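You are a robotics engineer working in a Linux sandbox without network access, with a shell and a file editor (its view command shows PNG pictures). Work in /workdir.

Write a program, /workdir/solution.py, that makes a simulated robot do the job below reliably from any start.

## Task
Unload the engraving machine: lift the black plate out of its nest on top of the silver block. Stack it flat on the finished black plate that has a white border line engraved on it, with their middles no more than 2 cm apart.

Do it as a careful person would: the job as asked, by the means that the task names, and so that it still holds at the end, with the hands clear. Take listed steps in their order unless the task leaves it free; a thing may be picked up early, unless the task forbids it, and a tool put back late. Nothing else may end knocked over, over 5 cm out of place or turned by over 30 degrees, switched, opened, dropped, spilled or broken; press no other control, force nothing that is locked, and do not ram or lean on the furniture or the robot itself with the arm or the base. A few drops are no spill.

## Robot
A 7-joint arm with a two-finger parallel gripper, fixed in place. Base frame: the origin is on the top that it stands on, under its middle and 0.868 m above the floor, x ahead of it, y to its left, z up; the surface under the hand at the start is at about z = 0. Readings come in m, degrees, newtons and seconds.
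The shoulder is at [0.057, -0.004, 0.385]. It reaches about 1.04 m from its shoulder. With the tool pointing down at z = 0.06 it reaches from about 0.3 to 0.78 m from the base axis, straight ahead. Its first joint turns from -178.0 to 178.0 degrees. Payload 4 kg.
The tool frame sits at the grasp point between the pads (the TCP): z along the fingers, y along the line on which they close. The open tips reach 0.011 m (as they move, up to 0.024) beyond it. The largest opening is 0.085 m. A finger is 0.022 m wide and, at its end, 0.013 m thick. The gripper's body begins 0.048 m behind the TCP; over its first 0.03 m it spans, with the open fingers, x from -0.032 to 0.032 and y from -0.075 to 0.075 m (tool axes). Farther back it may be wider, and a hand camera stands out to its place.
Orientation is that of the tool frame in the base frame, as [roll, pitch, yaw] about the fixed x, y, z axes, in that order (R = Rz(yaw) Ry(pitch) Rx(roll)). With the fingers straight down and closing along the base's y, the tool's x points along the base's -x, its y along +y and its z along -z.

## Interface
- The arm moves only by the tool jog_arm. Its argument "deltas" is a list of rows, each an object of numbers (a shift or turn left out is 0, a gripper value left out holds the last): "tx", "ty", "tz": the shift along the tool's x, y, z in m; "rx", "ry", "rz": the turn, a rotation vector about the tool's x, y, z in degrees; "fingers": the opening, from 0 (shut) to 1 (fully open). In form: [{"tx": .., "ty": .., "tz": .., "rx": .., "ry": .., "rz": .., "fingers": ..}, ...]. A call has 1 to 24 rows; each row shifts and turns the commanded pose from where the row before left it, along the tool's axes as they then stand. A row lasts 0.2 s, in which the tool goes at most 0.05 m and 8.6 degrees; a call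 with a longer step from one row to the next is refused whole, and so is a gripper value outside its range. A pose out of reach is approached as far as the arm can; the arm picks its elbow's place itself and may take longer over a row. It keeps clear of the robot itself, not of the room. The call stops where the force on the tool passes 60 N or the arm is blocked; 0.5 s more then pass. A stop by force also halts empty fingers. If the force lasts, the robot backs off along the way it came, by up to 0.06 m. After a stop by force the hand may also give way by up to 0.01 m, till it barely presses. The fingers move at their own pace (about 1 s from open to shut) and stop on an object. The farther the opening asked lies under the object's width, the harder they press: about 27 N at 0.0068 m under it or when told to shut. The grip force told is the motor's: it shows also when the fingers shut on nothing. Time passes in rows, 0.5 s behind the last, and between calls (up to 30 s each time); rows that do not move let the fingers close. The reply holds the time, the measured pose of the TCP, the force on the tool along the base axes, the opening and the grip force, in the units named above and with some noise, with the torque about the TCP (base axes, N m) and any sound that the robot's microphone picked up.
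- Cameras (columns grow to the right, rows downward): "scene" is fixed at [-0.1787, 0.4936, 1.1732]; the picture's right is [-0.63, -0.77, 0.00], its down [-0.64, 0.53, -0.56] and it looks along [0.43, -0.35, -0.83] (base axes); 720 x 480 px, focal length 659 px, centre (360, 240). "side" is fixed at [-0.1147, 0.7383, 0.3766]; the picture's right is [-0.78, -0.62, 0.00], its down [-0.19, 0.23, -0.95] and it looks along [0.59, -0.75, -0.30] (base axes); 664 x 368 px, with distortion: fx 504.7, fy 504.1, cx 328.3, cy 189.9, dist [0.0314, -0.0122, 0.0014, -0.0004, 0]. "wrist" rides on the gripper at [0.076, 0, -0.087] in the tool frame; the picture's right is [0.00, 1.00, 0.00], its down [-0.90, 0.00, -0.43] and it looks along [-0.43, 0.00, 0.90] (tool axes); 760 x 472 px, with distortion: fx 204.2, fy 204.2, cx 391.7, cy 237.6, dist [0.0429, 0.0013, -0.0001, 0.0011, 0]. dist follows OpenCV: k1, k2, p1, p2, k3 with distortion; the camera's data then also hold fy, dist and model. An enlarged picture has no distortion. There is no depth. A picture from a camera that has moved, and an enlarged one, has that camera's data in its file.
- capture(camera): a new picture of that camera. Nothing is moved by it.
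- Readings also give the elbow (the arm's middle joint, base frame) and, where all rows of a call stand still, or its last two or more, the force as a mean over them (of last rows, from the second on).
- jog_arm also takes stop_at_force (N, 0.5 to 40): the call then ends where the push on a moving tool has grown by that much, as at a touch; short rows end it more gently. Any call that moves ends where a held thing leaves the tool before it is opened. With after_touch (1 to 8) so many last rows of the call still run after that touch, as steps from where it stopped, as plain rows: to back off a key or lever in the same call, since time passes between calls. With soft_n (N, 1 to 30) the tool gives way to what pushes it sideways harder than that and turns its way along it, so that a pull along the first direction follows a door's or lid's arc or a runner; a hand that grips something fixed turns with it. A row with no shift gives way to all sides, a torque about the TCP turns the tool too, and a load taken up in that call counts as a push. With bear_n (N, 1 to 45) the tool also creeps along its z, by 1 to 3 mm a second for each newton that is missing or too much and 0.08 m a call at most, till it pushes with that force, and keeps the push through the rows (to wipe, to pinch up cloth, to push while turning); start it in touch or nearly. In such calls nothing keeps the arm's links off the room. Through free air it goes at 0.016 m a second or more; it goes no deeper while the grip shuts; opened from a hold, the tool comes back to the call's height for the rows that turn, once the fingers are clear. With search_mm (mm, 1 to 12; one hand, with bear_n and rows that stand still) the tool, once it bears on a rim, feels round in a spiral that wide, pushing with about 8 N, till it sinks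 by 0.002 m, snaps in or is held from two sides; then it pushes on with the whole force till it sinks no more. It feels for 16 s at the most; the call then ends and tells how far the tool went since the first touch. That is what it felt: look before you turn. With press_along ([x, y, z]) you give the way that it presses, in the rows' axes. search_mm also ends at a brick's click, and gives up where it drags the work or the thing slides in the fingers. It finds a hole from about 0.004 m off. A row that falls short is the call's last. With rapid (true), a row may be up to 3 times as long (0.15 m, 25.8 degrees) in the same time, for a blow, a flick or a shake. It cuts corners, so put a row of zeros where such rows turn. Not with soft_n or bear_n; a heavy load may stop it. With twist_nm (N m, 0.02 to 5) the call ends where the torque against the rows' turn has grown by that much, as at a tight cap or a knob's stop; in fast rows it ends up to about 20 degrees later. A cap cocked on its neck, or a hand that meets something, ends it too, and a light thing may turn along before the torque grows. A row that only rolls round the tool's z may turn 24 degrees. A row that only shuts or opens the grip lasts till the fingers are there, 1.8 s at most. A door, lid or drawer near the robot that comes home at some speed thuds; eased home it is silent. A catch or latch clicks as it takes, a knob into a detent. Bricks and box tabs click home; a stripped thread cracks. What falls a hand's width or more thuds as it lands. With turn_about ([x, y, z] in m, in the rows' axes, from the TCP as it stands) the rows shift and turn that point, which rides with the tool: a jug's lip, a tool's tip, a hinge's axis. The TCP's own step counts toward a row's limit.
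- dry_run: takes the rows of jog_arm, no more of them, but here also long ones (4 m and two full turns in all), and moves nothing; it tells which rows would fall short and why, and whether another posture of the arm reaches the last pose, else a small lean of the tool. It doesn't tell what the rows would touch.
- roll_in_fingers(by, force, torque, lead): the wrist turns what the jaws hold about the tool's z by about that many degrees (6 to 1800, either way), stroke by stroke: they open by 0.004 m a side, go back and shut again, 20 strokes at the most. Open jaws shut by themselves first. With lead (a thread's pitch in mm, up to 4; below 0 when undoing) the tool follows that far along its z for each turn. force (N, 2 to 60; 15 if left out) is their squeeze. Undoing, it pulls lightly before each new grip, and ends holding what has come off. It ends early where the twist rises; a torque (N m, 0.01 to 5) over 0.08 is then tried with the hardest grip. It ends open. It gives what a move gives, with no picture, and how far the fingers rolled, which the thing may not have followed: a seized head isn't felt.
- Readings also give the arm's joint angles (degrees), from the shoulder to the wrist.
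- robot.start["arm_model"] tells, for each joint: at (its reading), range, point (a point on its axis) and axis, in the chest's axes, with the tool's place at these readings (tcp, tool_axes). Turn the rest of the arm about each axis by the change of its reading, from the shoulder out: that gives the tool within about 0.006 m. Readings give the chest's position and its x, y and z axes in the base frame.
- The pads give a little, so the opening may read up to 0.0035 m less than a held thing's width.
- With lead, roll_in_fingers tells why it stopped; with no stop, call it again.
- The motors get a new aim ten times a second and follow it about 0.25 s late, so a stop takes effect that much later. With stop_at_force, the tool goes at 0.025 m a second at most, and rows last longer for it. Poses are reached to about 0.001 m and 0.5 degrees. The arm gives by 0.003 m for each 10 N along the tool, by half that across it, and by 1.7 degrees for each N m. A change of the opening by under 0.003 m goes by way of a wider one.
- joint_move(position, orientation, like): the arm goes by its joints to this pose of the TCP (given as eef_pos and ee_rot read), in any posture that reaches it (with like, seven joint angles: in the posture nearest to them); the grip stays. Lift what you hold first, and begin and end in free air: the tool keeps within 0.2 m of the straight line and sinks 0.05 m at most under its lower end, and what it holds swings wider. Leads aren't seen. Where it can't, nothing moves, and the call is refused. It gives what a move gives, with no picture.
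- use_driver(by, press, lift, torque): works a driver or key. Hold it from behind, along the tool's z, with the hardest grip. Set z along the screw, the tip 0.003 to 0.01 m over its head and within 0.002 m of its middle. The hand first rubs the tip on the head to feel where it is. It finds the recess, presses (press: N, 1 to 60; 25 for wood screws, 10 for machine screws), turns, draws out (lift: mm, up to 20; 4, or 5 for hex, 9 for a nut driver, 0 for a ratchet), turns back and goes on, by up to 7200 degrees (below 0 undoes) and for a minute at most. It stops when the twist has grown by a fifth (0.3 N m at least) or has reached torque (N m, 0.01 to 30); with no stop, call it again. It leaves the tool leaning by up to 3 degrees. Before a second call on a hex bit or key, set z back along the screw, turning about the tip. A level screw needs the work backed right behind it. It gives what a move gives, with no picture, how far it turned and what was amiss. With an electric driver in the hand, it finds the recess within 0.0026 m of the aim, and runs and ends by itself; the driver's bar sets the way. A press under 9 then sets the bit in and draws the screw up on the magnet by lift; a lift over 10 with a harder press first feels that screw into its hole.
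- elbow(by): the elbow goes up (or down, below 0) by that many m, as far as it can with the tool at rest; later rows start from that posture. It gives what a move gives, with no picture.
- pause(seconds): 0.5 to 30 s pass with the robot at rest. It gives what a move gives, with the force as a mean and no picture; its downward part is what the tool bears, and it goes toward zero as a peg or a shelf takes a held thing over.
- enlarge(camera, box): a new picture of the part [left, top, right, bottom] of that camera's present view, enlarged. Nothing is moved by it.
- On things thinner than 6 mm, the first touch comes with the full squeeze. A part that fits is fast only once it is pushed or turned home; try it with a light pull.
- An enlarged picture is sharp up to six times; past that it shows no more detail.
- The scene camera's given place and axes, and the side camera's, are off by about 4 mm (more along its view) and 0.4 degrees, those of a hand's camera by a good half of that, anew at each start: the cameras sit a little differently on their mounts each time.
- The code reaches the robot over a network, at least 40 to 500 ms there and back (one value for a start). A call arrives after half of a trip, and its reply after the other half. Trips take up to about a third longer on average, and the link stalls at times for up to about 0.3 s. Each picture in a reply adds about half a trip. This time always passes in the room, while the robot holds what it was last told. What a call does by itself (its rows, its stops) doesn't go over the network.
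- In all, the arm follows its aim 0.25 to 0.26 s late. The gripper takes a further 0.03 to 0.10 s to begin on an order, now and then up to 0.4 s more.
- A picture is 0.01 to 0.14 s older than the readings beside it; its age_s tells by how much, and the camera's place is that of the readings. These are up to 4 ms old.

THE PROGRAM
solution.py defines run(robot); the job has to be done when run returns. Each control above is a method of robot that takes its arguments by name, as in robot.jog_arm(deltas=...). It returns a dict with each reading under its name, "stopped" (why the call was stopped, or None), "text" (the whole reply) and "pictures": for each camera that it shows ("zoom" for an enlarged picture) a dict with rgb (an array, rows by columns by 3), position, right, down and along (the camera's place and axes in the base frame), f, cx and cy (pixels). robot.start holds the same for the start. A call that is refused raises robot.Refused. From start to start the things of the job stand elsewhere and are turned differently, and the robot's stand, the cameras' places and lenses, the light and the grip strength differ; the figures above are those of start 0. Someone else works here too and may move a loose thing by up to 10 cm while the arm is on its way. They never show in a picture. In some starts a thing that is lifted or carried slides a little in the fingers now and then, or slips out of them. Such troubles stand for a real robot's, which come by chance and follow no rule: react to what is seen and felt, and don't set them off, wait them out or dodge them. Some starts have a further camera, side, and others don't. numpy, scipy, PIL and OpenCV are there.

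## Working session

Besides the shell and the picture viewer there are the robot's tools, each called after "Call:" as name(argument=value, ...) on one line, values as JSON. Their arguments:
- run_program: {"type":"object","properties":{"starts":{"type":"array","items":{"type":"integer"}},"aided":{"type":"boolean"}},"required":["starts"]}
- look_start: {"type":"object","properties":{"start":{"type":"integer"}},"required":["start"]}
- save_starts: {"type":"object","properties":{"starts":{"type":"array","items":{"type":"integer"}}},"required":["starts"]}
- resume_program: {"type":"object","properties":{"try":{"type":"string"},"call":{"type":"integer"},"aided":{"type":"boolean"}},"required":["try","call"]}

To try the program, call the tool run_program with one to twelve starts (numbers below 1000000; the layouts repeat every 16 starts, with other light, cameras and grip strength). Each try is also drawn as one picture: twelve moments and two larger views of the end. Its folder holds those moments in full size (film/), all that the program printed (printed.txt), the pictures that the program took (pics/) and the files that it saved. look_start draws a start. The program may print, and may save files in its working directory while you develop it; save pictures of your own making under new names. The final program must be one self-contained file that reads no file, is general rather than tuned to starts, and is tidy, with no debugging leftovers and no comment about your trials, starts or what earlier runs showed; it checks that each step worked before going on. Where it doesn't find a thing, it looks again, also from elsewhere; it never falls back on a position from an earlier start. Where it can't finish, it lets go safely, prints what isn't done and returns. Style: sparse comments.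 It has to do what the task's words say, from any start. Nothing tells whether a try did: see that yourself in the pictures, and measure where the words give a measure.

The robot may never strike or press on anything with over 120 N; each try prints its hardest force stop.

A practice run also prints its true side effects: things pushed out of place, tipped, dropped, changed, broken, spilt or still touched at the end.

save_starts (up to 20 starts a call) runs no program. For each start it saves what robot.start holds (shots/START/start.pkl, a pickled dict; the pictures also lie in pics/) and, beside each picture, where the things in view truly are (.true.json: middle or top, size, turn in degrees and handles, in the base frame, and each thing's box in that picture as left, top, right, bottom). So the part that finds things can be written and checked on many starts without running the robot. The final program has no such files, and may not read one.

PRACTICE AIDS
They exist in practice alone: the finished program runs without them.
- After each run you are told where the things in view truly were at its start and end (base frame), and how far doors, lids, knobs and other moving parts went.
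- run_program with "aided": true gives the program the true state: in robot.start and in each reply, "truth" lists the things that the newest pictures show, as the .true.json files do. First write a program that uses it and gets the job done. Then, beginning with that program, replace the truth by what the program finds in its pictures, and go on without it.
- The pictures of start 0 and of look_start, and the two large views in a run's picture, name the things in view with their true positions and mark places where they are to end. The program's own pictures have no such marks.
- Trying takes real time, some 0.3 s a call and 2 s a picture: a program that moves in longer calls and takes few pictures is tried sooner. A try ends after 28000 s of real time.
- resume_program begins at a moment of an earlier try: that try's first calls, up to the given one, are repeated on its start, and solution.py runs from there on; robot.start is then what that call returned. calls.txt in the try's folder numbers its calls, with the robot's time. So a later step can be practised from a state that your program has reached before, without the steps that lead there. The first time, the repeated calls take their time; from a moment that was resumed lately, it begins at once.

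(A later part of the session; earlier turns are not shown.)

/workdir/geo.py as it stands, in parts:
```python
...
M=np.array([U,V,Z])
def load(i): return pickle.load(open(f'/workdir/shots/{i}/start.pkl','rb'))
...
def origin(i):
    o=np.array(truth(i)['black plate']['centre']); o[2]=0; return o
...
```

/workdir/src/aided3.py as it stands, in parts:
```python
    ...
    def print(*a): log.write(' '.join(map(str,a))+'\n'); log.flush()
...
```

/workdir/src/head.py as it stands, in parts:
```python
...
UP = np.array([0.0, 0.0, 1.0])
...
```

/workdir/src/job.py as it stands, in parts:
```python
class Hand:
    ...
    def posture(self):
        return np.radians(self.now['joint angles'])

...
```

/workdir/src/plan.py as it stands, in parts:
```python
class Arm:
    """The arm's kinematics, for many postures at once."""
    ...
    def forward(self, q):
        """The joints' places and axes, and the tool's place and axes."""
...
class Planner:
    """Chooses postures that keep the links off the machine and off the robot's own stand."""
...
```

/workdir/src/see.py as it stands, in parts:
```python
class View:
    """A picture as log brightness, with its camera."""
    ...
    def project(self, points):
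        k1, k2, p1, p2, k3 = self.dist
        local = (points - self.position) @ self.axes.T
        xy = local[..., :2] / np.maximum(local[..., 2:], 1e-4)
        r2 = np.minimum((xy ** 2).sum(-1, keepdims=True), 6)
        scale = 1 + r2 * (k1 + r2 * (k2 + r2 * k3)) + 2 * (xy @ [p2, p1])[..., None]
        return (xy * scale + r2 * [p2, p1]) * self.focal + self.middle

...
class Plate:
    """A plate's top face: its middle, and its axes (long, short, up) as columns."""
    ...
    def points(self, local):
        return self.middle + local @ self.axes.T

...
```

```bash
cd /workdir; cat runs/014_start40/printed.txt; cut -c1-170 runs/014_start40/log.txt | grep -v "swing<come" | grep -v "swing<travel" | head -120
```

```text
Trying again: stopped in row 6: the force on the tool changed by as much as was asked; the commanded pose now lies on the row's line, as far along as the tool got
Trying again: stopped in row 6: the force on the tool changed by as much as was asked; the commanded pose now lies on the row's line, as far along as the tool got
Trying again: the plate slipped in the fingers
Not done: the plate is not stacked on the finished plate, because the arm has no room to get there.
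  view scene
   fit [-57.  507.5  63.3] y133.1 t13.7 o0.90 l0.94 s0.98
   fit [525.3 692.6  39.3] y134.9 t0.8 o0.77 l0.03 s0.98
  view wrist
   fit [-43.4 533.4   3.7] y133.7 t9.7 o0.59 l0.57 s0.98
24.6 fingers<find_blank<do [ 88.2 604.3 150.1] j3 50.2 gap55@10 F [ 0.1 -0.4 -0.1] w 0.0852 0.1  
  view wrist
   fit [522.4 695.3  58.6] y135.0 t0.3 o0.91 l0.00 s1.00
  view wrist
   fit [522.5 695.3  58.5] y135.0 t0.3 o0.96 l0.00 s1.00
32.9 fingers<pick<do [383.2 683.7 115.6] j3 77.5 gap56@0 F [ 0.6 -0.2  1. ] w 0.0342 0.1  
37.4 jog<pick<do [517.3 695.5  92.3] j3 76.6 gap52@2 F [ 0.1 -0.   0.5] w 0.0342 0.1  
41.9 touch<pick<do [516.1 696.1  80.1] j3 76.4 gap50@2 F [1.1 0.6 0.7] w 0.0342 0.1 stopped in row 19: the force on the tool changed by as much  
42.7 jog<pick<do [516.3 695.   85.3] j3 76.2 gap51@2 F [-0.4  0.2 -0.3] w 0.0342 0.0  
44.2 fingers<pick<do [516.5 694.9  85.4] j3 76.2 gap51@2 F [ 0.1 -0.  -0.7] w 0.0852 0.1  
46.2 jog<pick<do [518.2 695.   61.1] j3 76.1 gap45@2 F [ 0.1 -0.3 -0.5] w 0.0852 0.1  
47.0 jog<pick<do [517.9 695.7  57.5] j3 76.0 gap41@2 F [ 0.3 -1.  -0.4] w 0.0852 0.0  
48.8 fingers<pick<do [517.5 696.1  58.2] j3 75.9 gap43@2 F [2.7 4.8 0.5] w 0.0602 27.4  
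50.4 jog<pick<do [516.6 695.5  78.2] j3 75.3 gap48@2 F [0.5 0.2 0.2] w 0.0602 27.1  
  view wrist
   gripped [520.9 694.1  79. ] y135.0 t0.4 o0.68 l0.03 s0.92 guess [521.7 694.7  78.5]
54.9 jog<leave_machine<deliver [174.7 693.5  76.6] j3 75.7 gap83@10 F [-0.6  0.3 -0.6] w 0.0602 27.4  
  view wrist
   fit [-28.8 530.3   9.9] y136.4 t9.4 o0.69 l0.68 s1.00
  view wrist
   fit [-18.3 521.5   1.5] y132.2 t6.6 o0.71 l0.80 s1.00
  view wrist
   gripped [-19.3 521.3  48.4] y132.0 t6.2 o0.66 l0.02 s0.99 guess [-18.5 521.4  48.6]
68.1 jog<deliver<do [-22.3 523.5  35.8] j3 16.0 gap68@10 F [ 0.6 -0.6  2.7] w 0.0602 27.3  
69.0 jog<deliver<do [-22.2 523.5  35.7] j3 16.1 gap67@10 F [1.8 0.9 7.3] w 0.0602 27.8  
70.3 touch<put_down<deliver [-22.6 522.5  36.3] j3 16.0 gap67@10 F [0.1 1.6 0.3] w 0.0602 28.1 stopped in row 3: the force on the tool changed by as much a 
71.1 jog<put_down<deliver [-23.3 521.8  36.3] j3 15.7 gap68@10 F [-0.2  0.6  1.5] w 0.0602 26.8  
72.4 fingers<put_down<deliver [-23.3 521.9  36.3] j3 15.7 gap68@10 F [-0.4  0.3  0.5] w 0.0849 0.1  
74.0 jog<put_down<deliver [-22.6 521.3  76.8] j3 16.2 gap67@10 F [-0.1 -0.7 -0.3] w 0.0849 0.0  
74.9 fingers<find_blank<do [-22.3 521.3  76.4] j3 16.2 gap67@10 F [ 0.1 -0.3  0.2] w 0.0849 0.1  
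  view wrist
   fit [-18.7 517.1  19.7] y132.9 t3.6 o1.00 l0.00 s1.00
  view wrist
   fit [-18.7 517.2  19.7] y132.9 t3.6 o1.00 l0.00 s1.00
80.7 fingers<pick<do [-143.5  521.4   68.2] j3 -1.7 gap58@10 F [-0.4 -0.1 -1. ] w 0.0338 0.1  
84.9 jog<pick<do [-23.8 515.3  54. ] j3 -2.0 gap82@10 F [-0.6 -0.1 -0.1] w 0.0338 0.1  
89.1 touch<pick<do [-23.1 517.   41.8] j3 -1.6 gap83@10 F [ 0.5 -0.2  1.7] w 0.0338 0.1 stopped in row 18: the force on the tool changed by as much  
90.0 jog<pick<do [-23.1 516.3  47.2] j3 -1.7 gap82@10 F [ 0.3  0.3 -0.5] w 0.0338 0.1  
91.6 fingers<pick<do [-23.  516.3  47.6] j3 -1.7 gap82@10 F [0. 0. 1.] w 0.085 0.1  
92.9 jog<pick<do [-24.  516.5  36. ] j3 -1.3 gap82@10 F [ 0.7  0.4 -0.3] w 0.085 0.1  
93.7 jog<pick<do [-23.4 515.7  33.9] j3 -1.3 gap82@10 F [-0.5 -1.6  0.5] w 0.085 0.1  
95.6 fingers<pick<do [-23.4 515.7  33.8] j3 -1.3 gap82@10 F [ 0.4 -0.2  0.5] w 0.0602 28.0  
97.3 jog<pick<do [-23.5 515.8  53.7] j3 -1.4 gap82@10 F [ 0.3 -0.  -0.7] w 0.0602 28.2  
  view wrist
   gripped [-13.8 515.8  35.8] y133.8 t7.5 o0.67 l0.00 s1.00 guess [-18.8 517.2  39.6]
  view wrist
   fit [-19.7 512.3  -2.8] y135.2 t4.3 o0.79 l0.51 s1.00
  view wrist
   gripped [-20.  510.5  43.8] y134.6 t4.3 o0.76 l0.09 s1.00 guess [-19.6 512.8  44.3]
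109.2 jog<deliver<do [-24.7 512.9  33.6] j3 2.7 gap72@10 F [-0.2  0.5 -0.3] w 0.0602 27.0 stopped in row 6: the force on the tool changed by as much a 
110.2 jog<travel<look_at_finished [-25.8 512.3  52. ] j3 2.7 gap71@10 F [-1.3 -0.3 -0.6] w 0.0602 27.7  
  view wrist
   fit [-19.5 513.2  -3. ] y135.5 t4.4 o0.76 l0.51 s1.00
  view wrist
   gripped [-19.5 513.6  44.7] y134.9 t4.4 o0.76 l0.10 s1.00 guess [-19.  513.1  44.2]
120.8 jog<deliver<do [-25.5 513.6  33.4] j3 2.3 gap71@10 F [ 0.1 -0.3 -0.2] w 0.0602 27.5 stopped in row 6: the force on the tool changed by as much a 
121.8 jog<travel<look_at_finished [-25.  512.8  52.6] j3 2.3 gap71@10 F [ 0.6 -0.1 -0.4] w 0.0602 27.7  
128.6 fingers<find_blank<do [-62.5 620.3  51.7] j3 0.6 gap84@10 F [ 0.3 -0.3 -0.4] w 0.0849 0.0  
  view wrist
   fit [-16.8 528.4  -9.7] y136.0 t13.6 o0.71 l0.70 s1.00
   fit [-29.  530.1  13. ] y135.1 t0.6 o0.94 l1.00 s1.00
   fit [-54.5 614.9  19.5] y132.9 t5.1 o1.00 l0.00 s1.00
133.8 jog<travel<face [-144.5  513.2   79.3] j3 -15.9 gap73@10 F [ 0.4 -0.2  0.8] w 0.0849 0.1  
  view wrist
   fit [-53.6 614.4  18.7] y133.0 t5.0 o1.00 l0.00 s1.00
138.9 fingers<pick<do [-179.5  615.    79.5] j3 -12.1 gap67@10 F [-0.5 -0.2  0.5] w 0.0345 0.0  
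144.0 jog<pick<do [-55.3 614.3  53.6] j3 -11.9 gap97@10 F [-0.3 -0.6 -0.1] w 0.0345 0.1  
148.2 touch<pick<do [-56.7 615.3  40.7] j3 -11.5 gap96@10 F [ 0.8 -0.6  0.1] w 0.0345 0.1 stopped in row 18: the force on the tool changed by as much  
149.0 jog<pick<do [-56.6 615.2  46.7] j3 -11.5 gap96@10 F [0.6 0.1 0.7] w 0.0345 0.1  
150.6 fingers<pick<do [-56.5 615.3  46.4] j3 -11.5 gap96@10 F [ 0.1 -0.5 -0.5] w 0.0851 0.1  
151.9 jog<pick<do [-56.9 613.8  35.7] j3 -11.0 gap96@10 F [ 0.1 -0.5 -0.1] w 0.0851 0.0  
152.7 jog<pick<do [-57.3 614.5  32. ] j3 -11.0 gap95@10 F [-0.5  0.1 -0.4] w 0.0851 0.0  
158.4 fingers<pick<do [-57.9 615.3  33. ] j3 -11.1 gap96@10 F [ 0.4 -0.3  3.5] w 0.063 27.5  
160.0 jog<pick<do [-58.8 615.4  52.1] j3 -11.1 gap96@10 F [-0.7  1.  -1.7] w 0.063 27.6  
  view wrist
   gripped [-50.1 611.5  33.4] y133.3 t11.4 o0.59 l0.00 s1.00 guess [-54.5 614.5  37.8]
  view wrist
   fit [-22.2 525.2   7.1] y137.1 t8.4 o0.67 l0.52 s1.00
  view wrist
   fit [-18.9 530.5   9.8] y138.5 t10.3 o0.72 l0.51 s1.00
  view wrist
   gripped [-19.5 530.5  55. ] y142.3 t11.0 o0.73 l0.06 s1.00 guess [-19.4 531.   57.3]
170.9 jog<deliver<do [-25.7 527.9  42.7] j3 -5.7 gap79@10 F [-0.4 -0.1 -1.5] w 0.0598 28.3  
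171.7 jog<deliver<do [-25.8 529.4  42.3] j3 -5.8 gap79@10 F [ 0.1 -1.3 -0.5] w 0.0598 28.0  
174.2 touch<put_down<deliver [-25.9 531.   39.2] j3 -5.7 gap79@10 F [0.4 0.1 1. ] w 0.0598 28.0 stopped in row 9: the force on the tool changed by as much a 
175.0 jog<put_down<deliver [-25.8 530.8  39.6] j3 -5.6 gap79@10 F [ 0.6  1.3 -1.8] w 0.0598 27.5  
176.2 fingers<put_down<deliver [-25.7 530.9  39.8] j3 -5.6 gap79@10 F [ 0.4  0.1 -0.8] w 0.0853 0.0  
177.9 jog<put_down<deliver [-26.3 529.5  79.5] j3 -5.8 gap79@10 F [-0.1  0.8  0.2] w 0.0853 0.1  
178.7 fingers<find_blank<do [-26.4 529.6  79.7] j3 -5.8 gap79@10 F [-0.6  0.6  0.1] w 0.0853 0.1  
  view wrist
   fit [-18.4 534.6  20. ] y138.7 t3.4 o1.00 l0.00 s1.00
  view wrist
   fit [-18.4 534.6  20.1] y138.7 t3.4 o1.00 l0.00 s1.00
183.5 fingers<pick<do [-144.   530.2   76.7] j3 -12.5 gap71@10 F [ 0.2  0.1 -0.7] w 0.0339 0.0  
187.7 jog<pick<do [-22.4 536.8  53.8] j3 -7.6 gap91@10 F [0.4 0.  1. ] w 0.0339 0.0  
192.1 touch<pick<do [-23.5 535.7  42.2] j3 -7.3 gap91@10 F [-0.   0.1  0.9] w 0.0339 0.0 stopped in row 18: the force on the tool changed by as much  
192.9 jog<pick<do [-23.5 535.4  47.3] j3 -7.3 gap91@10 F [-0.1  0.5  0.8] w 0.0339 0.0  
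194.5 fingers<pick<do [-23.5 535.5  47.3] j3 -7.3 gap91@10 F [-0.4 -0.  -0.5] w 0.0851 0.2  
195.8 jog<pick<do [-23.8 535.6  36. ] j3 -7.0 gap90@10 F [-0.5 -0.5  0. ] w 0.0851 0.0  
196.6 jog<pick<do [-21.8 535.1  33.4] j3 -6.9 gap91@10 F [0.6 0.5 0.4] w 0.0851 0.0  
198.8 fingers<pick<do [-22.1 535.1  33.7] j3 -6.9 gap91@10 F [0.6 0.4 0.1] w 0.0604 27.4  
200.2 jog<pick<do [-21.9 535.   53.9] j3 -7.0 gap91@10 F [ 0.1  0.1 -1.7] w 0.0604 27.0  
  view wrist
   gripped [-18.6 533.1  39.9] y138.4 t3.6 o0.74 l0.10 s0.99 guess [-18.3 534.5  40.3]
  view wrist
   fit [-12.5 514.7   3.1] y135.4 t4.8 o0.53 l0.58 s1.00
  view wrist
   fit [-13.1 513.1  -0.6] y135.7 t8.1 o0.61 l0.71 s1.00
  view wrist
   fit [-11.  492.3  -8.1] y46.0 t5.7 o0.46 l0.00 s0.93
   fit [-43.9 500.   -8.8] y135.9 t3.2 o0.49 l0.00 s1.00
   fit [  1.8 520.8  -6.7] y135.3 t11.8 o0.42 l0.08 s0.92
   fit [-64.4 627.6   2.5] y57.8 t9.5 o0.30 l0.00 s1.00
   fit [ 38.  491.6  -7.7] y47.8 t0.6 o0.41 l0.21 s0.79
  view scene
```

```bash
cd /workdir; ls runs/014_start40/pics | grep png | head -40 | tr '\n' ' '; cat mont.py dev.py geo.py
```

```text
000_scene.png 000_side.png 000_wrist.png 001_scene.png 002_zoom.png 003_zoom.png 004_wrist.png 005_zoom.png 020_wrist.png 021_zoom.png 022_wrist.png 023_zoom.png 038_wrist.png 039_zoom.png 045_wrist.png 046_zoom.png 049_wrist.png 050_zoom.png 054_wrist.png 055_zoom.png 067_wrist.png 068_zoom.png 069_wrist.png 070_zoom.png 085_wrist.png 086_zoom.png 090_wrist.png 091_zoom.png 094_wrist.png 095_zoom.png 101_wrist.png 102_zoom.png 106_wrist.png 107_zoom.png 118_wrist.png 119_zoom.png 120_zoom.png 121_zoom.png 125_wrist.png 126_zoom.png import sys,cv2,numpy as np
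out,cols=sys.argv[1],int(sys.argv[2]); fs=sys.argv[3:]
ims=[cv2.imread(f) for f in fs]
h=max(i.shape[0] for i in ims); w=max(i.shape[1] for i in ims)
rows=-(-len(ims)//cols); C=np.zeros((rows*h,cols*w,3),np.uint8)
for k,(i,f) in enumerate(zip(ims,fs)):
    cv2.putText(i,'/'.join(f.split('/')[-3:])[-40:],(5,18),0,.55,(0,255,255),1)
    C[k//cols*h:k//cols*h+i.shape[0],k%cols*w:k%cols*w+i.shape[1]]=i
if C.shape[1]>1600: s=1600/C.shape[1]; C=cv2.resize(C,None,fx=s,fy=s,interpolation=cv2.INTER_AREA)
cv2.imwrite(out,C)
import time,glob
from geo import *
for f in ('head','see','plan','job'): exec(open(f'/workdir/src/{f}.py').read())
def desc(p,c=None):
    yaw=np.degrees(np.arctan2(p.axes[1,0],p.axes[0,0]))%180
    return f"{(M@(p.middle-(c if c is not None else 0))*1000).round(1)} y{yaw:.1f} t{p.tilt():.1f} o{p.outline_seen:.2f} l{p.line_seen:.2f} s{p.smooth:.2f}"
def draw(pic,plates,name):
    im=pic['rgb'][:,:,::-1].copy(); v=View(pic)
    for p in plates:
        for q in v.project(p.points(p.OUTLINE[0])): cv2.circle(im,tuple(int(round(a-.5)) for a in np.clip(q,-99,9999)),1,(0,0,255),-1)
    cv2.imwrite(name,im)
import pickle, json, numpy as np, cv2, sys
np.set_printoptions(precision=4, suppress=True, linewidth=200)
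U=np.array([1,-1,0])/2**.5; V=np.array([1,1,0])/2**.5; Z=np.array([0,0,1.])
M=np.array([U,V,Z])
def load(i): return pickle.load(open(f'/workdir/shots/{i}/start.pkl','rb'))
def truth(i):
    out={}
    s=load(i)
    for c in s['pictures']:
        for th in json.load(open(f'/workdir/shots/{i}/pics/000_{c}.true.json'))['things']: out[th['name']]=th
    return out
def origin(i):
    o=np.array(truth(i)['black plate']['centre']); o[2]=0; return o
def K(p): return np.array([[p['f'],0,p['cx']],[0,p.get('fy',p['f']),p['cy']],[0,0,1.]])
def D(p): return np.array(p.get('dist',np.zeros(5)),float)
def ray(p,px):
    n=cv2.undistortPoints(np.array(px,float).reshape(-1,1,2),K(p),D(p)).reshape(-1,2)
    d=n[:,:1]*p['right']+n[:,1:]*p['down']+p['along']
    return d/np.linalg.norm(d,axis=1,keepdims=True)
def proj(p,P):
    Q=(np.atleast_2d(P)-p['position'])@np.array([p['right'],p['down'],p['along']]).T
    uv,_=cv2.projectPoints(Q.reshape(-1,1,3),np.zeros(3),np.zeros(3),K(p),D(p))
    return uv.reshape(-1,2),Q[:,2]
def tri(obs):
    A=np.zeros((3,3));b=np.zeros(3);L=[]
    for i,c,x,y in obs:
        p=load(i)['pictures'][c]; d=M@ray(p,[x,y])[0]; o=M@(p['position']-origin(i))
        P=np.eye(3)-np.outer(d,d);A+=P;b+=P@o;L.append((P,o))
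    X=np.linalg.solve(A,b)
    return X,np.array([np.linalg.norm(P@(X-o)) for P,o in L])
def onplane(i,c,x,y,axis,val):
    p=load(i)['pictures'][c]; d=M@ray(p,[x,y])[0]; o=M@(p['position']-origin(i))
    return o+d*(val-o[axis])/d[axis]
def loadpic(f):
    p=json.load(open(f.replace('.png','.json')))
    for k in ('position','right','down','along'): p[k]=np.array(p[k])
    p['rgb']=cv2.imread(f)[:,:,::-1].copy(); return p
def rect(p,c,a,b,ha,hb,res):
    A,B=np.meshgrid(np.arange(-ha,ha,res),np.arange(-hb,hb,res))
    uv,_=proj(p,(c+A[...,None]*a+B[...,None]*b).reshape(-1,3))
    uv=uv.reshape(*A.shape,2).astype(np.float32)
    return cv2.remap(p['rgb'],uv[...,0],uv[...,1],cv2.INTER_LINEAR)
```

```bash
cd /workdir; P=runs/014_start40/pics; python mont.py /tmp/m.png 2 $P/005_zoom.png $P/046_zoom.png $P/049_wrist.png $P/050_zoom.png $P/068_zoom.png $P/091_zoom.png
```

```text
(no output)
```

View /tmp/m.png

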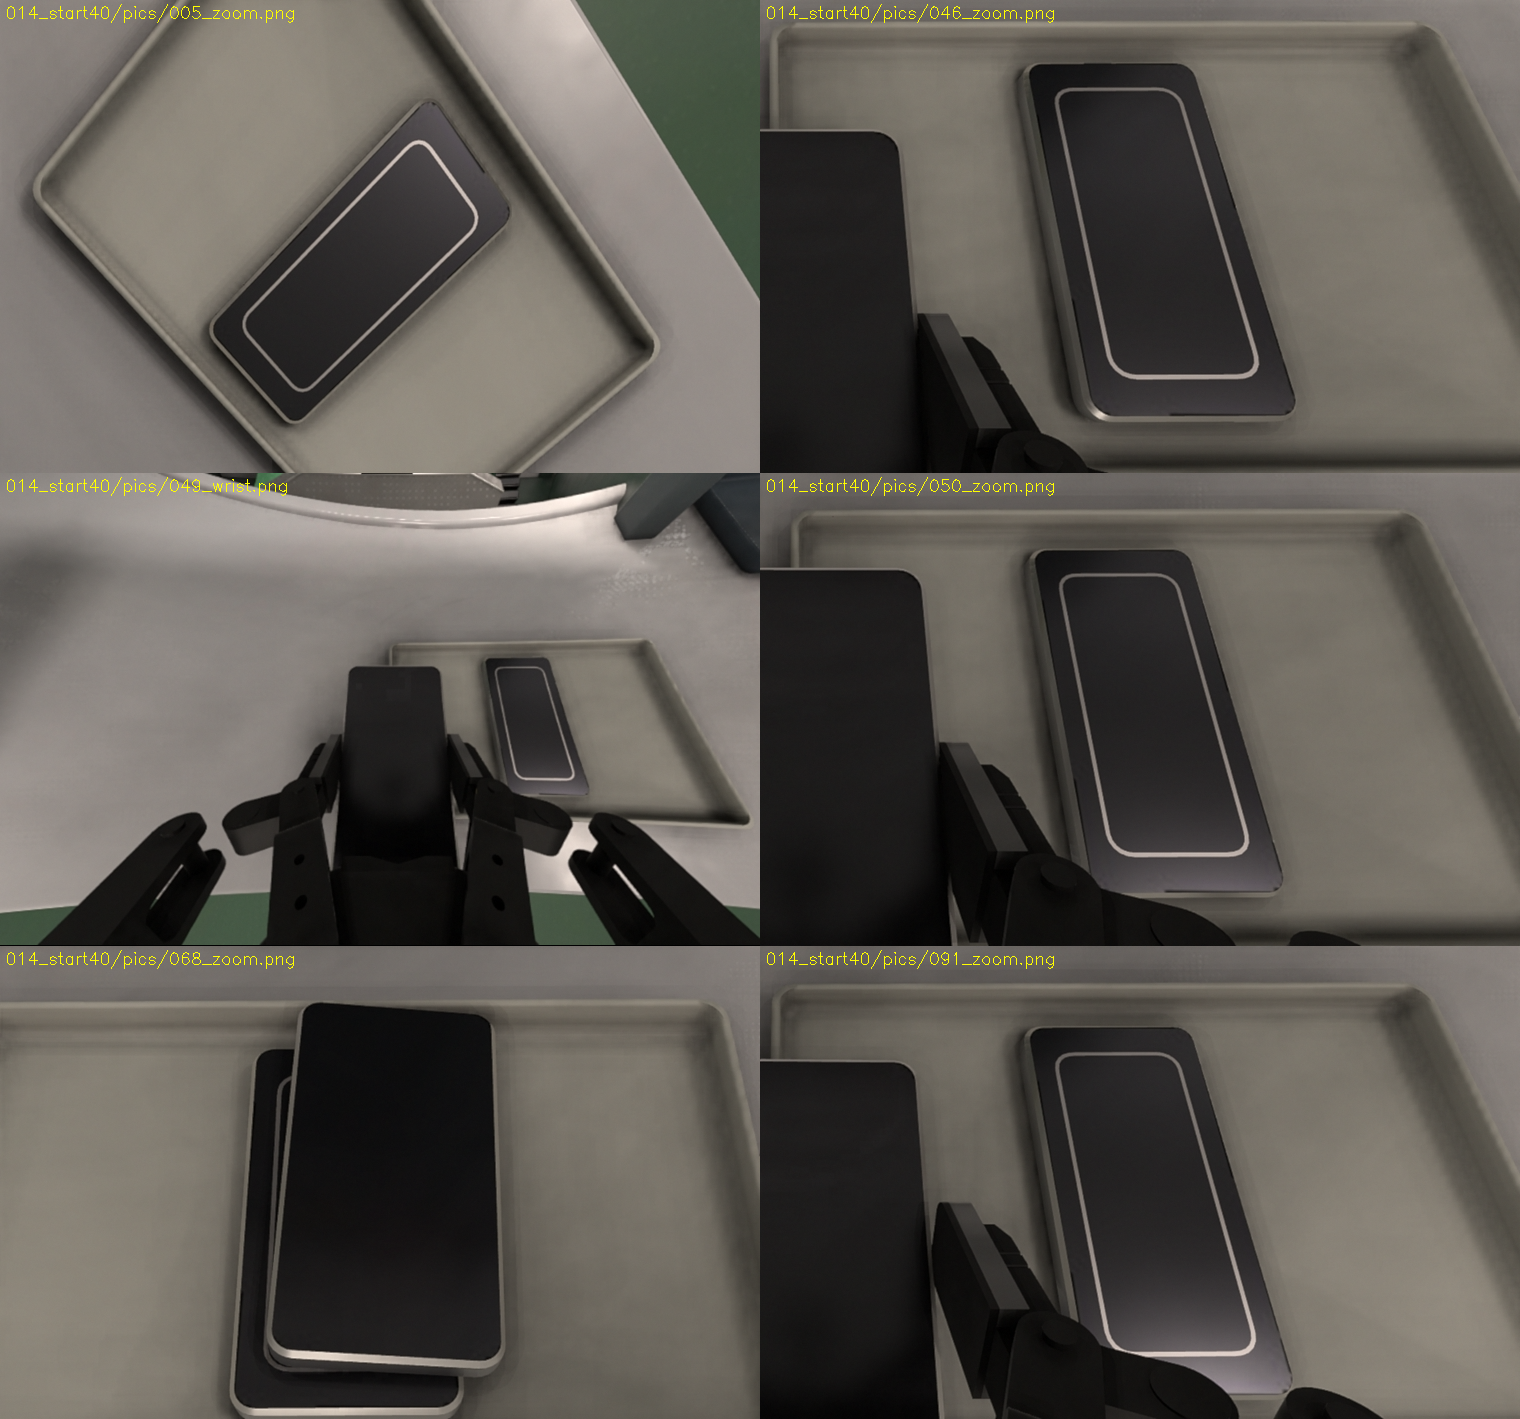

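```bash
cd /workdir; ls runs/014_start14/pics | grep png | head -30 | tr '\n' ' '; P=runs/014_start14/pics; W=$(ls $P/*_wrist.png | sed -n 6p); S=$(ls $P/*_scene.png | sed -n 3p); D=$(ls $P/*_side.png | sed -n 2p); Z=$(ls $P/*_zoom.png | sed -n 11p); python mont.py /tmp/m.png 2 $W $S $D $Z
```

```text
000_scene.png 000_side.png 000_wrist.png 001_scene.png 002_zoom.png 003_wrist.png 004_zoom.png 019_wrist.png 020_zoom.png 022_wrist.png 023_zoom.png 037_wrist.png 038_zoom.png 046_wrist.png 047_zoom.png 048_zoom.png 049_zoom.png 050_zoom.png 051_zoom.png 052_scene.png 053_zoom.png 054_zoom.png 055_zoom.png 056_zoom.png 057_zoom.png 058_side.png 059_zoom.png 060_zoom.png 061_zoom.png 062_zoom.png 
```

View /tmp/m.png

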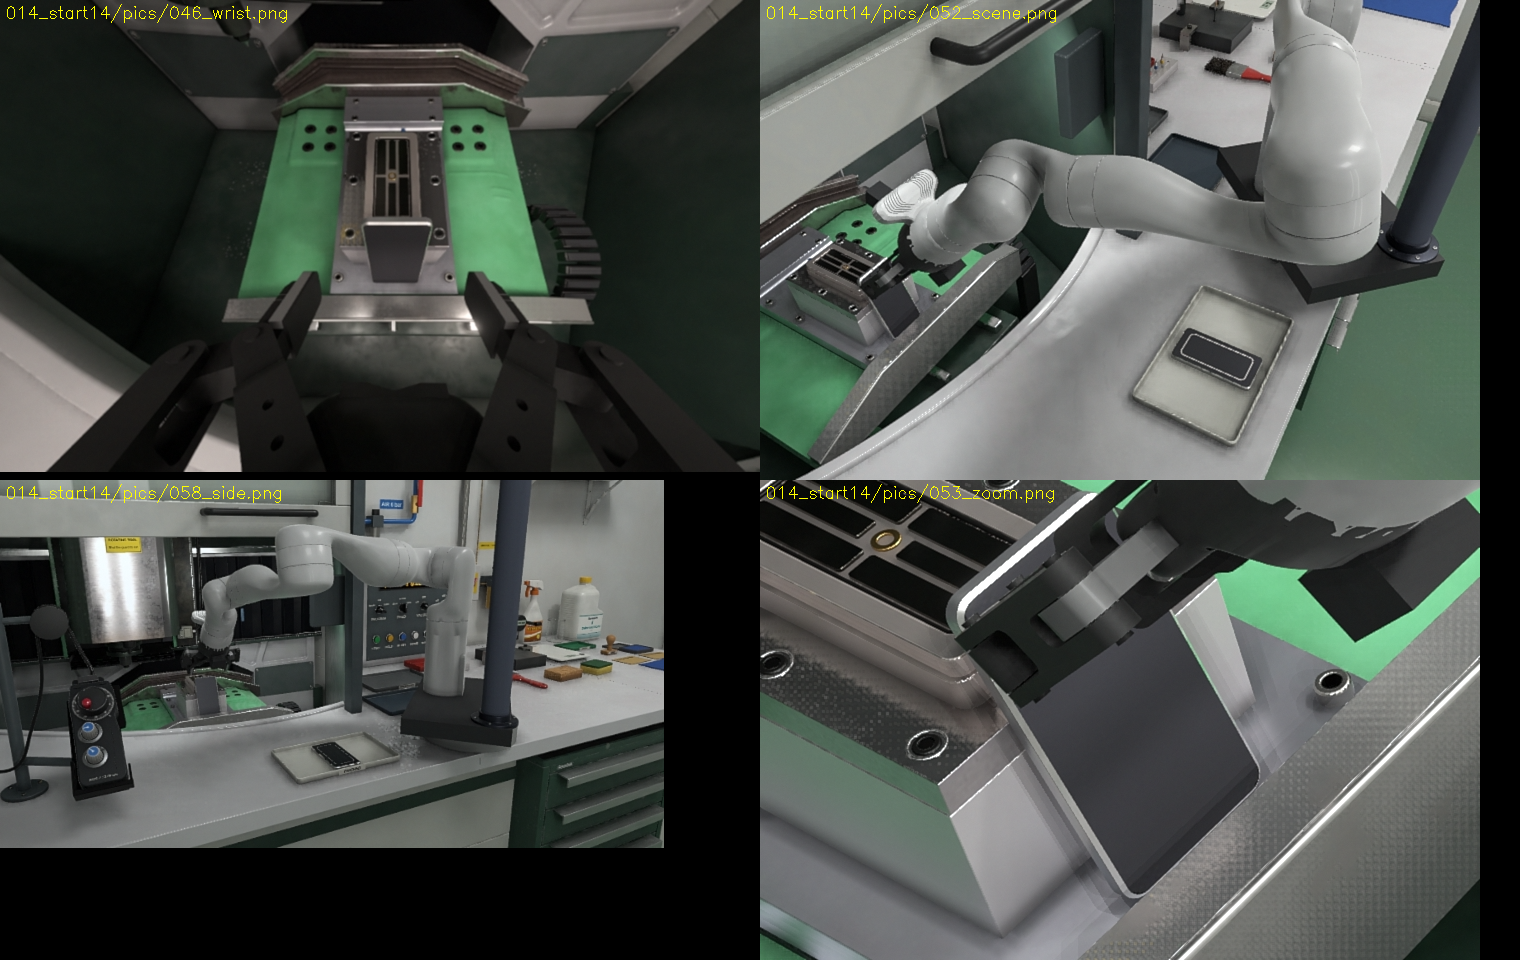

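```bash
cd /workdir; P=runs/014_start28/pics; python mont.py /tmp/m.png 3 $P/001_scene.png $P/003_zoom.png $P/006_zoom.png shots/10/pics/000_scene.png shots/31/pics/000_scene.png shots/89/pics/000_scene.png
```

```text
(no output)
```

View /tmp/m.png

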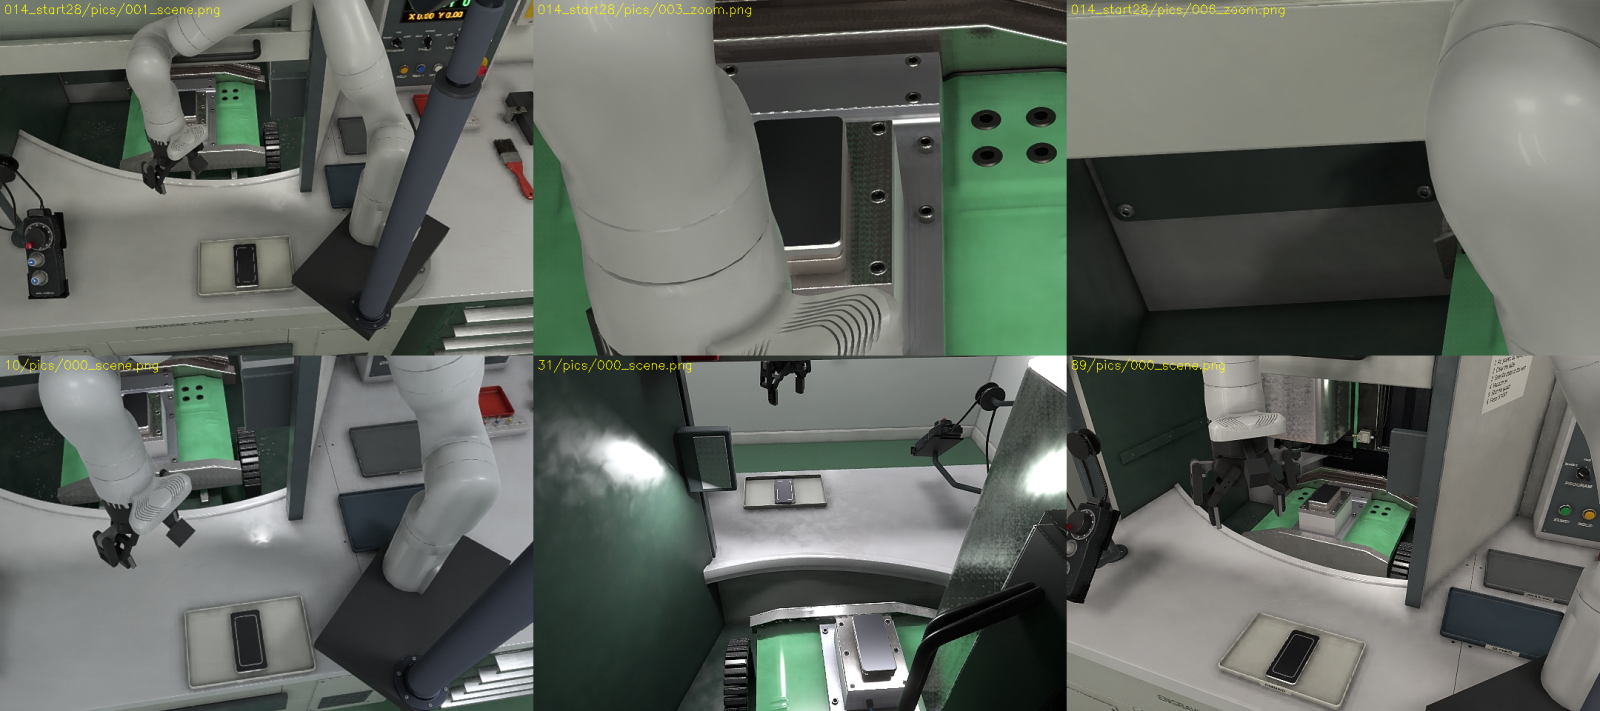

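```bash
cd /workdir; cat > tocc.py <<'E'
from dev import *
def balls(arm,q):
    joints, axes, tcp, rot = arm.forward(q[None])
    links = [(joints[:, 0], joints[:, 1], 0.046, 0.046, 9),(joints[:, 1], joints[:, 3], 0.05, 0.05, 20), (joints[:, 3], joints[:, 5], 0.048, 0.04, 20),(joints[:, 5], tcp - 0.03 * rot[:, :, 2], 0.042, 0.042, 15)]
    b=[((a + s * (b - a))[0], ra + s * (rb - ra)) for a, b, ra, rb, n in links for s in np.linspace(0, 1, n)]
    b+=[((tcp+rot@p[:3])[0],p[3]) for p in Planner.HAND]
    return np.array([c for c,_ in b]),np.array([r for _,r in b])
def vis(pic,pts,c,r):
    o=np.array(pic['position']); d=pts-o; L=np.linalg.norm(d,axis=1); d/=L[:,None]
    t=np.clip((c-o)@d.T,0,L); dist=np.linalg.norm((c-o)[:,None]-t[...,None]*d,axis=2)
    px=View(pic).project(pts); inside=((px>0)&(px<pic['rgb'].shape[1::-1])).all(1)
    return ((dist>r[:,None]).all(0)&inside).mean()
def step(arm,q,dp):
    P,A,t,R=arm.forward(q[None]); goal=t[0]+dp; R0=R[0]
    for _ in range(30):
        P,A,t,R=arm.forward(q[None]); J=np.concatenate([np.cross(A[0],t[0]-P[0]),0.3*A[0]],1)
        m=np.r_[goal-t[0],0.3*Rot.from_matrix(R0@R[0].T).as_rotvec()]
        q=q+0.3*J@np.linalg.solve(J.T@J+1e-4*np.eye(6),m)
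    return q
for i in range(92):
    s=load(i); arm=Arm(s); q=np.radians(s['joint angles']); o=origin(i)+[0,0,.056]
    pts=Plate(o,M.T).points(Plate.OUTLINE[0]); out=[]
    p0=np.array(s['eef_pos'])
    for k in range(5):
        c,r=balls(arm,q); out.append([round(vis(s['pictures'][cam],pts,c,r),2) for cam in ('scene','side') if cam in s['pictures']])
        t=arm.forward(q[None])[2][0]; w=(t-arm.points[0])*[1,1,0]; n=np.linalg.norm(w)
        q=step(arm,q,-np.clip(n-.29,0,.05)*w/n-0.02*UP)
    if out[0][0]<0.95:
        px=View(s['pictures']['wrist']).project(pts); 
        print(i,i%16,(M@(p0-origin(i))).round(2),'r',np.hypot(*p0[:2]).round(2),'wrist',((px>0)&(px<[760,472])).all(1).mean().round(2),px.mean(0).round(),str(out).replace('np.float64',''))
E
python tocc.py
```

```text
10 10 [-0.5  -0.07  0.28] r 0.48 wrist 1.0 [260. 367.] [[(0.46), (1.0)], [(0.0), (1.0)], [(1.0), (1.0)], [(1.0), (1.0)], [(1.0), (1.0)]]
11 11 [-0.66 -0.01  0.24] r 0.55 wrist 1.0 [181. 411.] [[(0.73), (1.0)], [(0.0), (1.0)], [(0.4), (1.0)], [(1.0), (1.0)], [(1.0), (1.0)]]
20 4 [-0.54 -0.06  0.33] r 0.49 wrist 1.0 [259. 350.] [[(0.59), (1.0)], [(0.0), (1.0)], [(0.41), (1.0)], [(1.0), (1.0)], [(1.0), (1.0)]]
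28 12 [-0.48 -0.02  0.28] r 0.48 wrist 1.0 [247. 352.] [[(0.4), (1.0)], [(0.0), (1.0)], [(0.64), (1.0)], [(1.0), (1.0)], [(1.0), (1.0)]]
30 14 [-0.48 -0.02  0.28] r 0.48 wrist 1.0 [247. 352.] [[(0.91), (1.0)], [(0.64), (1.0)], [(0.0), (1.0)], [(0.43), (1.0)], [(0.44), (1.0)]]
35 3 [-0.66 -0.03  0.31] r 0.53 wrist 1.0 [217. 377.] [[(0.65), (1.0)], [(0.0), (1.0)], [(0.05), (1.0)], [(1.0), (1.0)], [(1.0), (1.0)]]
40 8 [-0.44 -0.17  0.3 ] r 0.53 wrist 1.0 [316. 365.] [[(0.49), (1.0)], [(0.0), (1.0)], [(0.33), (1.0)], [(1.0), (1.0)], [(1.0), (1.0)]]
59 11 [-0.5  -0.07  0.28] r 0.48 wrist 1.0 [260. 367.] [[(0.68), (1.0)], [(1.0), (1.0)], [(1.0), (1.0)], [(1.0), (1.0)], [(1.0), (1.0)]]
78 14 [-0.48 -0.02  0.28] r 0.48 wrist 1.0 [246. 352.] [[(0.89), (1.0)], [(0.47), (1.0)], [(0.0), (1.0)], [(0.41), (1.0)], [(0.41), (1.0)]]
```

```bash
cd /workdir; python mont.py /tmp/m.png 3 shots/10/pics/000_wrist.png shots/11/pics/000_wrist.png shots/28/pics/000_wrist.png shots/40/pics/000_wrist.png shots/20/pics/000_wrist.png shots/35/pics/000_wrist.png; python - <<'E'
from geo import *
print([i for i in range(92) if 'side' not in load(i)['pictures']])
E
```

```text
[]
```

View /tmp/m.png

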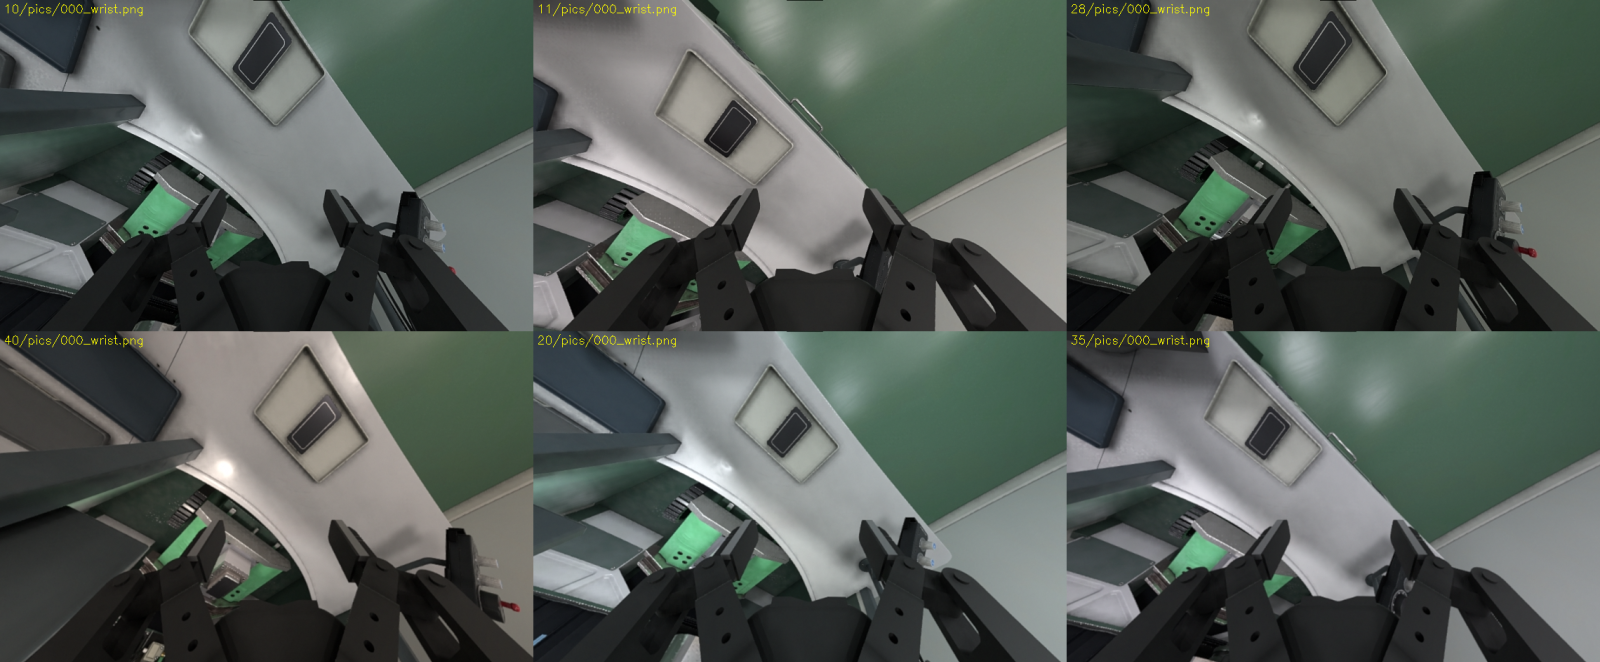

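```bash
cd /workdir; ls runs/007_start14 runs/006_start0; for r in 007_start14 007_start1 006_start0 006_start1 006_start3; do echo == $r; cat runs/$r/*.txt | grep -v "jog_arm$\|joint_move$\|capture$" | grep -n "w 0.0[4-6]\|TRUE" | cut -c1-150 | head -14; done
```

```text
runs/006_start0:
calls.txt
film
film.png
log.txt
pics
printed.txt
solution.py

runs/007_start14:
calls.txt
film
film.png
log.txt
pics
printed.txt
solution.py
== 007_start14
7:   TRUE black plate [0.755, -0.053, 0.053] -135.0 0
8:   TRUE engraved plate [0.255, 0.227, 0.008] -135.0 0
9:   TRUE outfeed tray [0.255, 0.227, 0.007] -135.0 0
24:jog [0. 0. 0.] 41.0  p [-0.0037 -0.0001  0.0568] rot [ 0.3 -0.1  0. ] j3 74.7 F [ 0.7 -0.1 -0.1] w 0.0601 43.4 
26:jog [0.    0.    0.018] 42.7  p [-0.0037 -0.0015  0.0752] rot [ 0.2 -0.1  0. ] j3 75.2 F [-0.1 -0.4 -0.1] w 0.0601 44.1 
27:   TRUE black plate [-0.     -0.0014  0.071 ] -135.0 0
29:jog [-0.3363  0.0015  0.0008] 46.0  p [-0.3405  0.003   0.0744] rot [0.2 0.  0. ] j3 79.1 F [-0.  -1.3 -0.3] w 0.0601 43.6 
30:   TRUE black plate [-0.3366  0.0028  0.068 ] -135.0 5
32:   TRUE black plate [-0.3373  0.0035  0.068 ] -135.0 5
33:jm1 48.4  p [-0.3932 -0.0137  0.0732] rot [ 0.2  0.1 -0. ] j3 64.7 F [-0.7  0.4 -2.1] w 0.0601 43.8 
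34:   TRUE black plate [-0.3896 -0.0134  0.066 ] -135.0 5
36:jm1 50.4  p [-0.4468 -0.031   0.0711] rot [-0.3 -0.1 -0. ] j3 55.6 F [0.1 0.4 0.1] w 0.0601 43.6 
37:   TRUE black plate [-0.4426 -0.0311  0.061 ] -135.0 10
39:jm2 52.7  p [-0.4985 -0.0485  0.07  ] rot [-0.3 -0.1 -0. ] j3 41.0 F [ 1.2 -0.1 -0.8] w 0.0601 43.2 
== 007_start1
7:   TRUE black plate [0.79, -0.017, 0.053] -135.0 0
8:   TRUE engraved plate [0.296, 0.268, 0.008] -135.0 0
9:   TRUE outfeed tray [0.296, 0.268, 0.007] -135.0 0
24:jog [0. 0. 0.] 36.5  p [-0.0041 -0.0001  0.0566] rot [ 0.1 -0.1  0.2] j3 75.9 F [-0.6 -0.1  0.5] w 0.0602 30.0 
26:jog [0.    0.    0.018] 38.0  p [-0.003   0.0008  0.0762] rot [ 0.1 -0.1  0.2] j3 76.3 F [ 0.5 -0.1 -1.2] w 0.0602 29.7 
27:   TRUE black plate [0.0007 0.0007 0.072 ] -135.0 0
29:jog [-0.337  -0.0008 -0.0002] 41.1  p [-0.3426 -0.0008  0.074 ] rot [-0.   0.2 -0.1] j3 79.7 F [-0.4 -0.4 -0.3] w 0.0602 29.8 
30:   TRUE black plate [-0.3387 -0.0007  0.069 ] -135.0 3
32:jm1 43.7  p [-0.3941 -0.0152  0.0724] rot [-0.2 -0.1  0.1] j3 60.2 F [-0.4  0.2 -0.2] w 0.0602 29.5 
33:   TRUE black plate [-0.3903 -0.0156  0.067 ] -135.0 3
35:jm1 45.8  p [-0.4473 -0.0294  0.0706] rot [-0.1 -0.1  0.2] j3 45.7 F [ 0.6  0.8 -0.8] w 0.0602 30.1 
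36:   TRUE black plate [-0.4434 -0.029   0.065 ] -135.0 3
38:jm2 47.9  p [-0.4991 -0.0433  0.0692] rot [-0.3 -0.1 -0.1] j3 26.4 F [-0.4 -0.4 -0.7] w 0.0602 29.6 
39:   TRUE black plate [-0.495  -0.0438  0.063 ] -135.0 6
== 006_start0
7:   TRUE black plate [0.826, 0.018, 0.053] -135.0 0
8:   TRUE engraved plate [0.335, 0.307, 0.008] -135.0 0
12:   TRUE outfeed tray [-0.5515 -0.1428  0.007 ] -135.0 0
28:   TRUE black plate [0.    0.    0.052] -135.0 0
31:   TRUE black plate [0.    0.    0.053] -135.0 0
36:jog [0. 0. 0.] 53.0  p [-0.0052 -0.0004  0.0569] rot [ 0.   0.  -0.1] j3 75.7 F [-1.1 -0.8  2.8] w 0.0601 27.1 
37:pause 54.2  p [-0.0053 -0.0004  0.0569] rot [ 0.   0.  -0.1] j3 75.7 F [ 0.1 -0.3  3. ] w 0.0601 26.9 
38:jog [0.   0.   0.01] 56.5  p [-0.0049  0.0002  0.0653] rot [-0.1 -0.1 -0.1] j3 75.7 F [ 0.1 -0.4 -0.8] w 0.0601 26.8 
39:   TRUE black plate [0.    0.    0.061] -135.0 0
41:jog [0.   0.   0.03] 58.2  p [-0.0057  0.0007  0.0958] rot [ 0.  -0.1 -0.1] j3 75.8 F [ 0.7  0.  -0.5] w 0.0601 26.4 
42:   TRUE black plate [-0.0007  0.0007  0.09  ] -135.0 3
44:jm1 60.3  p [-0.0653 -0.0071  0.0987] rot [ 0.  -0.1 -0.1] j3 74.3 F [ 0.1  0.9 -0.4] w 0.0601 26.4 
45:   TRUE black plate [-0.0594 -0.0071  0.093 ] -135.0 3
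47:jm2 61.5  p [-0.1235 -0.0159  0.1012] rot [ 0.  -0.1 -0.1] j3 73.7 F [-0.2 -0.2 -1.6] w 0.0601 27.0 
== 006_start1
6:   TRUE black plate [0.79, -0.017, 0.053] -135.0 0
7:   TRUE engraved plate [0.296, 0.268, 0.008] -135.0 0
8:   TRUE outfeed tray [0.296, 0.268, 0.007] -135.0 0
27:   TRUE black plate [0.    0.    0.052] -135.0 0
30:   TRUE black plate [0.    0.    0.053] -135.0 0
35:jog [0. 0. 0.] 51.5  p [-0.0073  0.0002  0.0568] rot [-0.3  0.  -0.1] j3 74.6 F [-0.4 -2.3  0.6] w 0.0603 29.5 
36:pause 52.6  p [-0.0073  0.0002  0.0568] rot [-0.3  0.   0. ] j3 74.5 F [-1.5 -2.6  1.3] w 0.0603 29.3 
37:jog [0.   0.   0.01] 54.4  p [-0.0071  0.0011  0.067 ] rot [-0.1  0.   0. ] j3 74.6 F [-0.2 -0.9 -0.7] w 0.0603 29.3 
38:   TRUE black plate [0.0007 0.0007 0.063 ] -135.0 0
40:jog [0.   0.   0.03] 55.9  p [-0.0066 -0.0005  0.0974] rot [-0.2 -0.   0.1] j3 75.9 F [-0.4  0.1 -1. ] w 0.0603 28.8 
41:   TRUE black plate [ 0.0007 -0.0007  0.093 ] -135.0 0
43:   TRUE black plate [0.0014 0.     0.093 ] -135.0 0
44:jm3 57.4  p [-0.065  -0.0081  0.1008] rot [-0.2  0.1  0.1] j3 73.3 F [-1.3  1.1 -0.1] w 0.0497 0.0 
45:   TRUE black plate [-0.1167 -0.029   0.016 ] -115.0 42
== 006_start3
7:   TRUE black plate [0.79, -0.017, 0.053] -135.0 0
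8:   TRUE engraved plate [0.242, 0.252, 0.008] -135.0 0
9:   TRUE outfeed tray [0.242, 0.252, 0.007] -135.0 0
28:   TRUE black plate [0.    0.    0.052] -135.0 0
31:   TRUE black plate [0.    0.    0.053] -135.0 0
36:jog [0. 0. 0.] 56.3  p [-0.0064  0.0001  0.0565] rot [-0.2  0.1  0. ] j3 70.3 F [-0.2 -0.2 -0.2] w 0.0601 29.5 
37:pause 57.7  p [-0.0064  0.0002  0.0565] rot [-0.3  0.1  0. ] j3 70.3 F [-0.6 -0.4  0.3] w 0.0601 29.0 
38:jog [0.   0.   0.01] 60.5  p [-0.0059 -0.0012  0.0655] rot [-0.3  0.1  0. ] j3 70.2 F [-0.3  0.6 -1.7] w 0.0601 29.4 
39:   TRUE black plate [-0.     -0.0014  0.062 ] -135.0 0
41:   TRUE black plate [ 0.0007 -0.0007  0.062 ] -135.0 0
42:jog [0.   0.   0.03] 62.4  p [-0.0059  0.0008  0.0956] rot [-0.3  0.1  0.1] j3 71.1 F [ 0.4  0.6 -1.2] w 0.0601 29.5 
43:   TRUE black plate [0.0007 0.0007 0.092 ] -135.0 0
45:   TRUE black plate [0.0007 0.0007 0.091 ] -135.0 0
46:jm1 64.7  p [-0.0648 -0.0076  0.0987] rot [-0.   0.1  0. ] j3 69.5 F [-0.1 -0.5 -1.2] w 0.0601 29.6 
```

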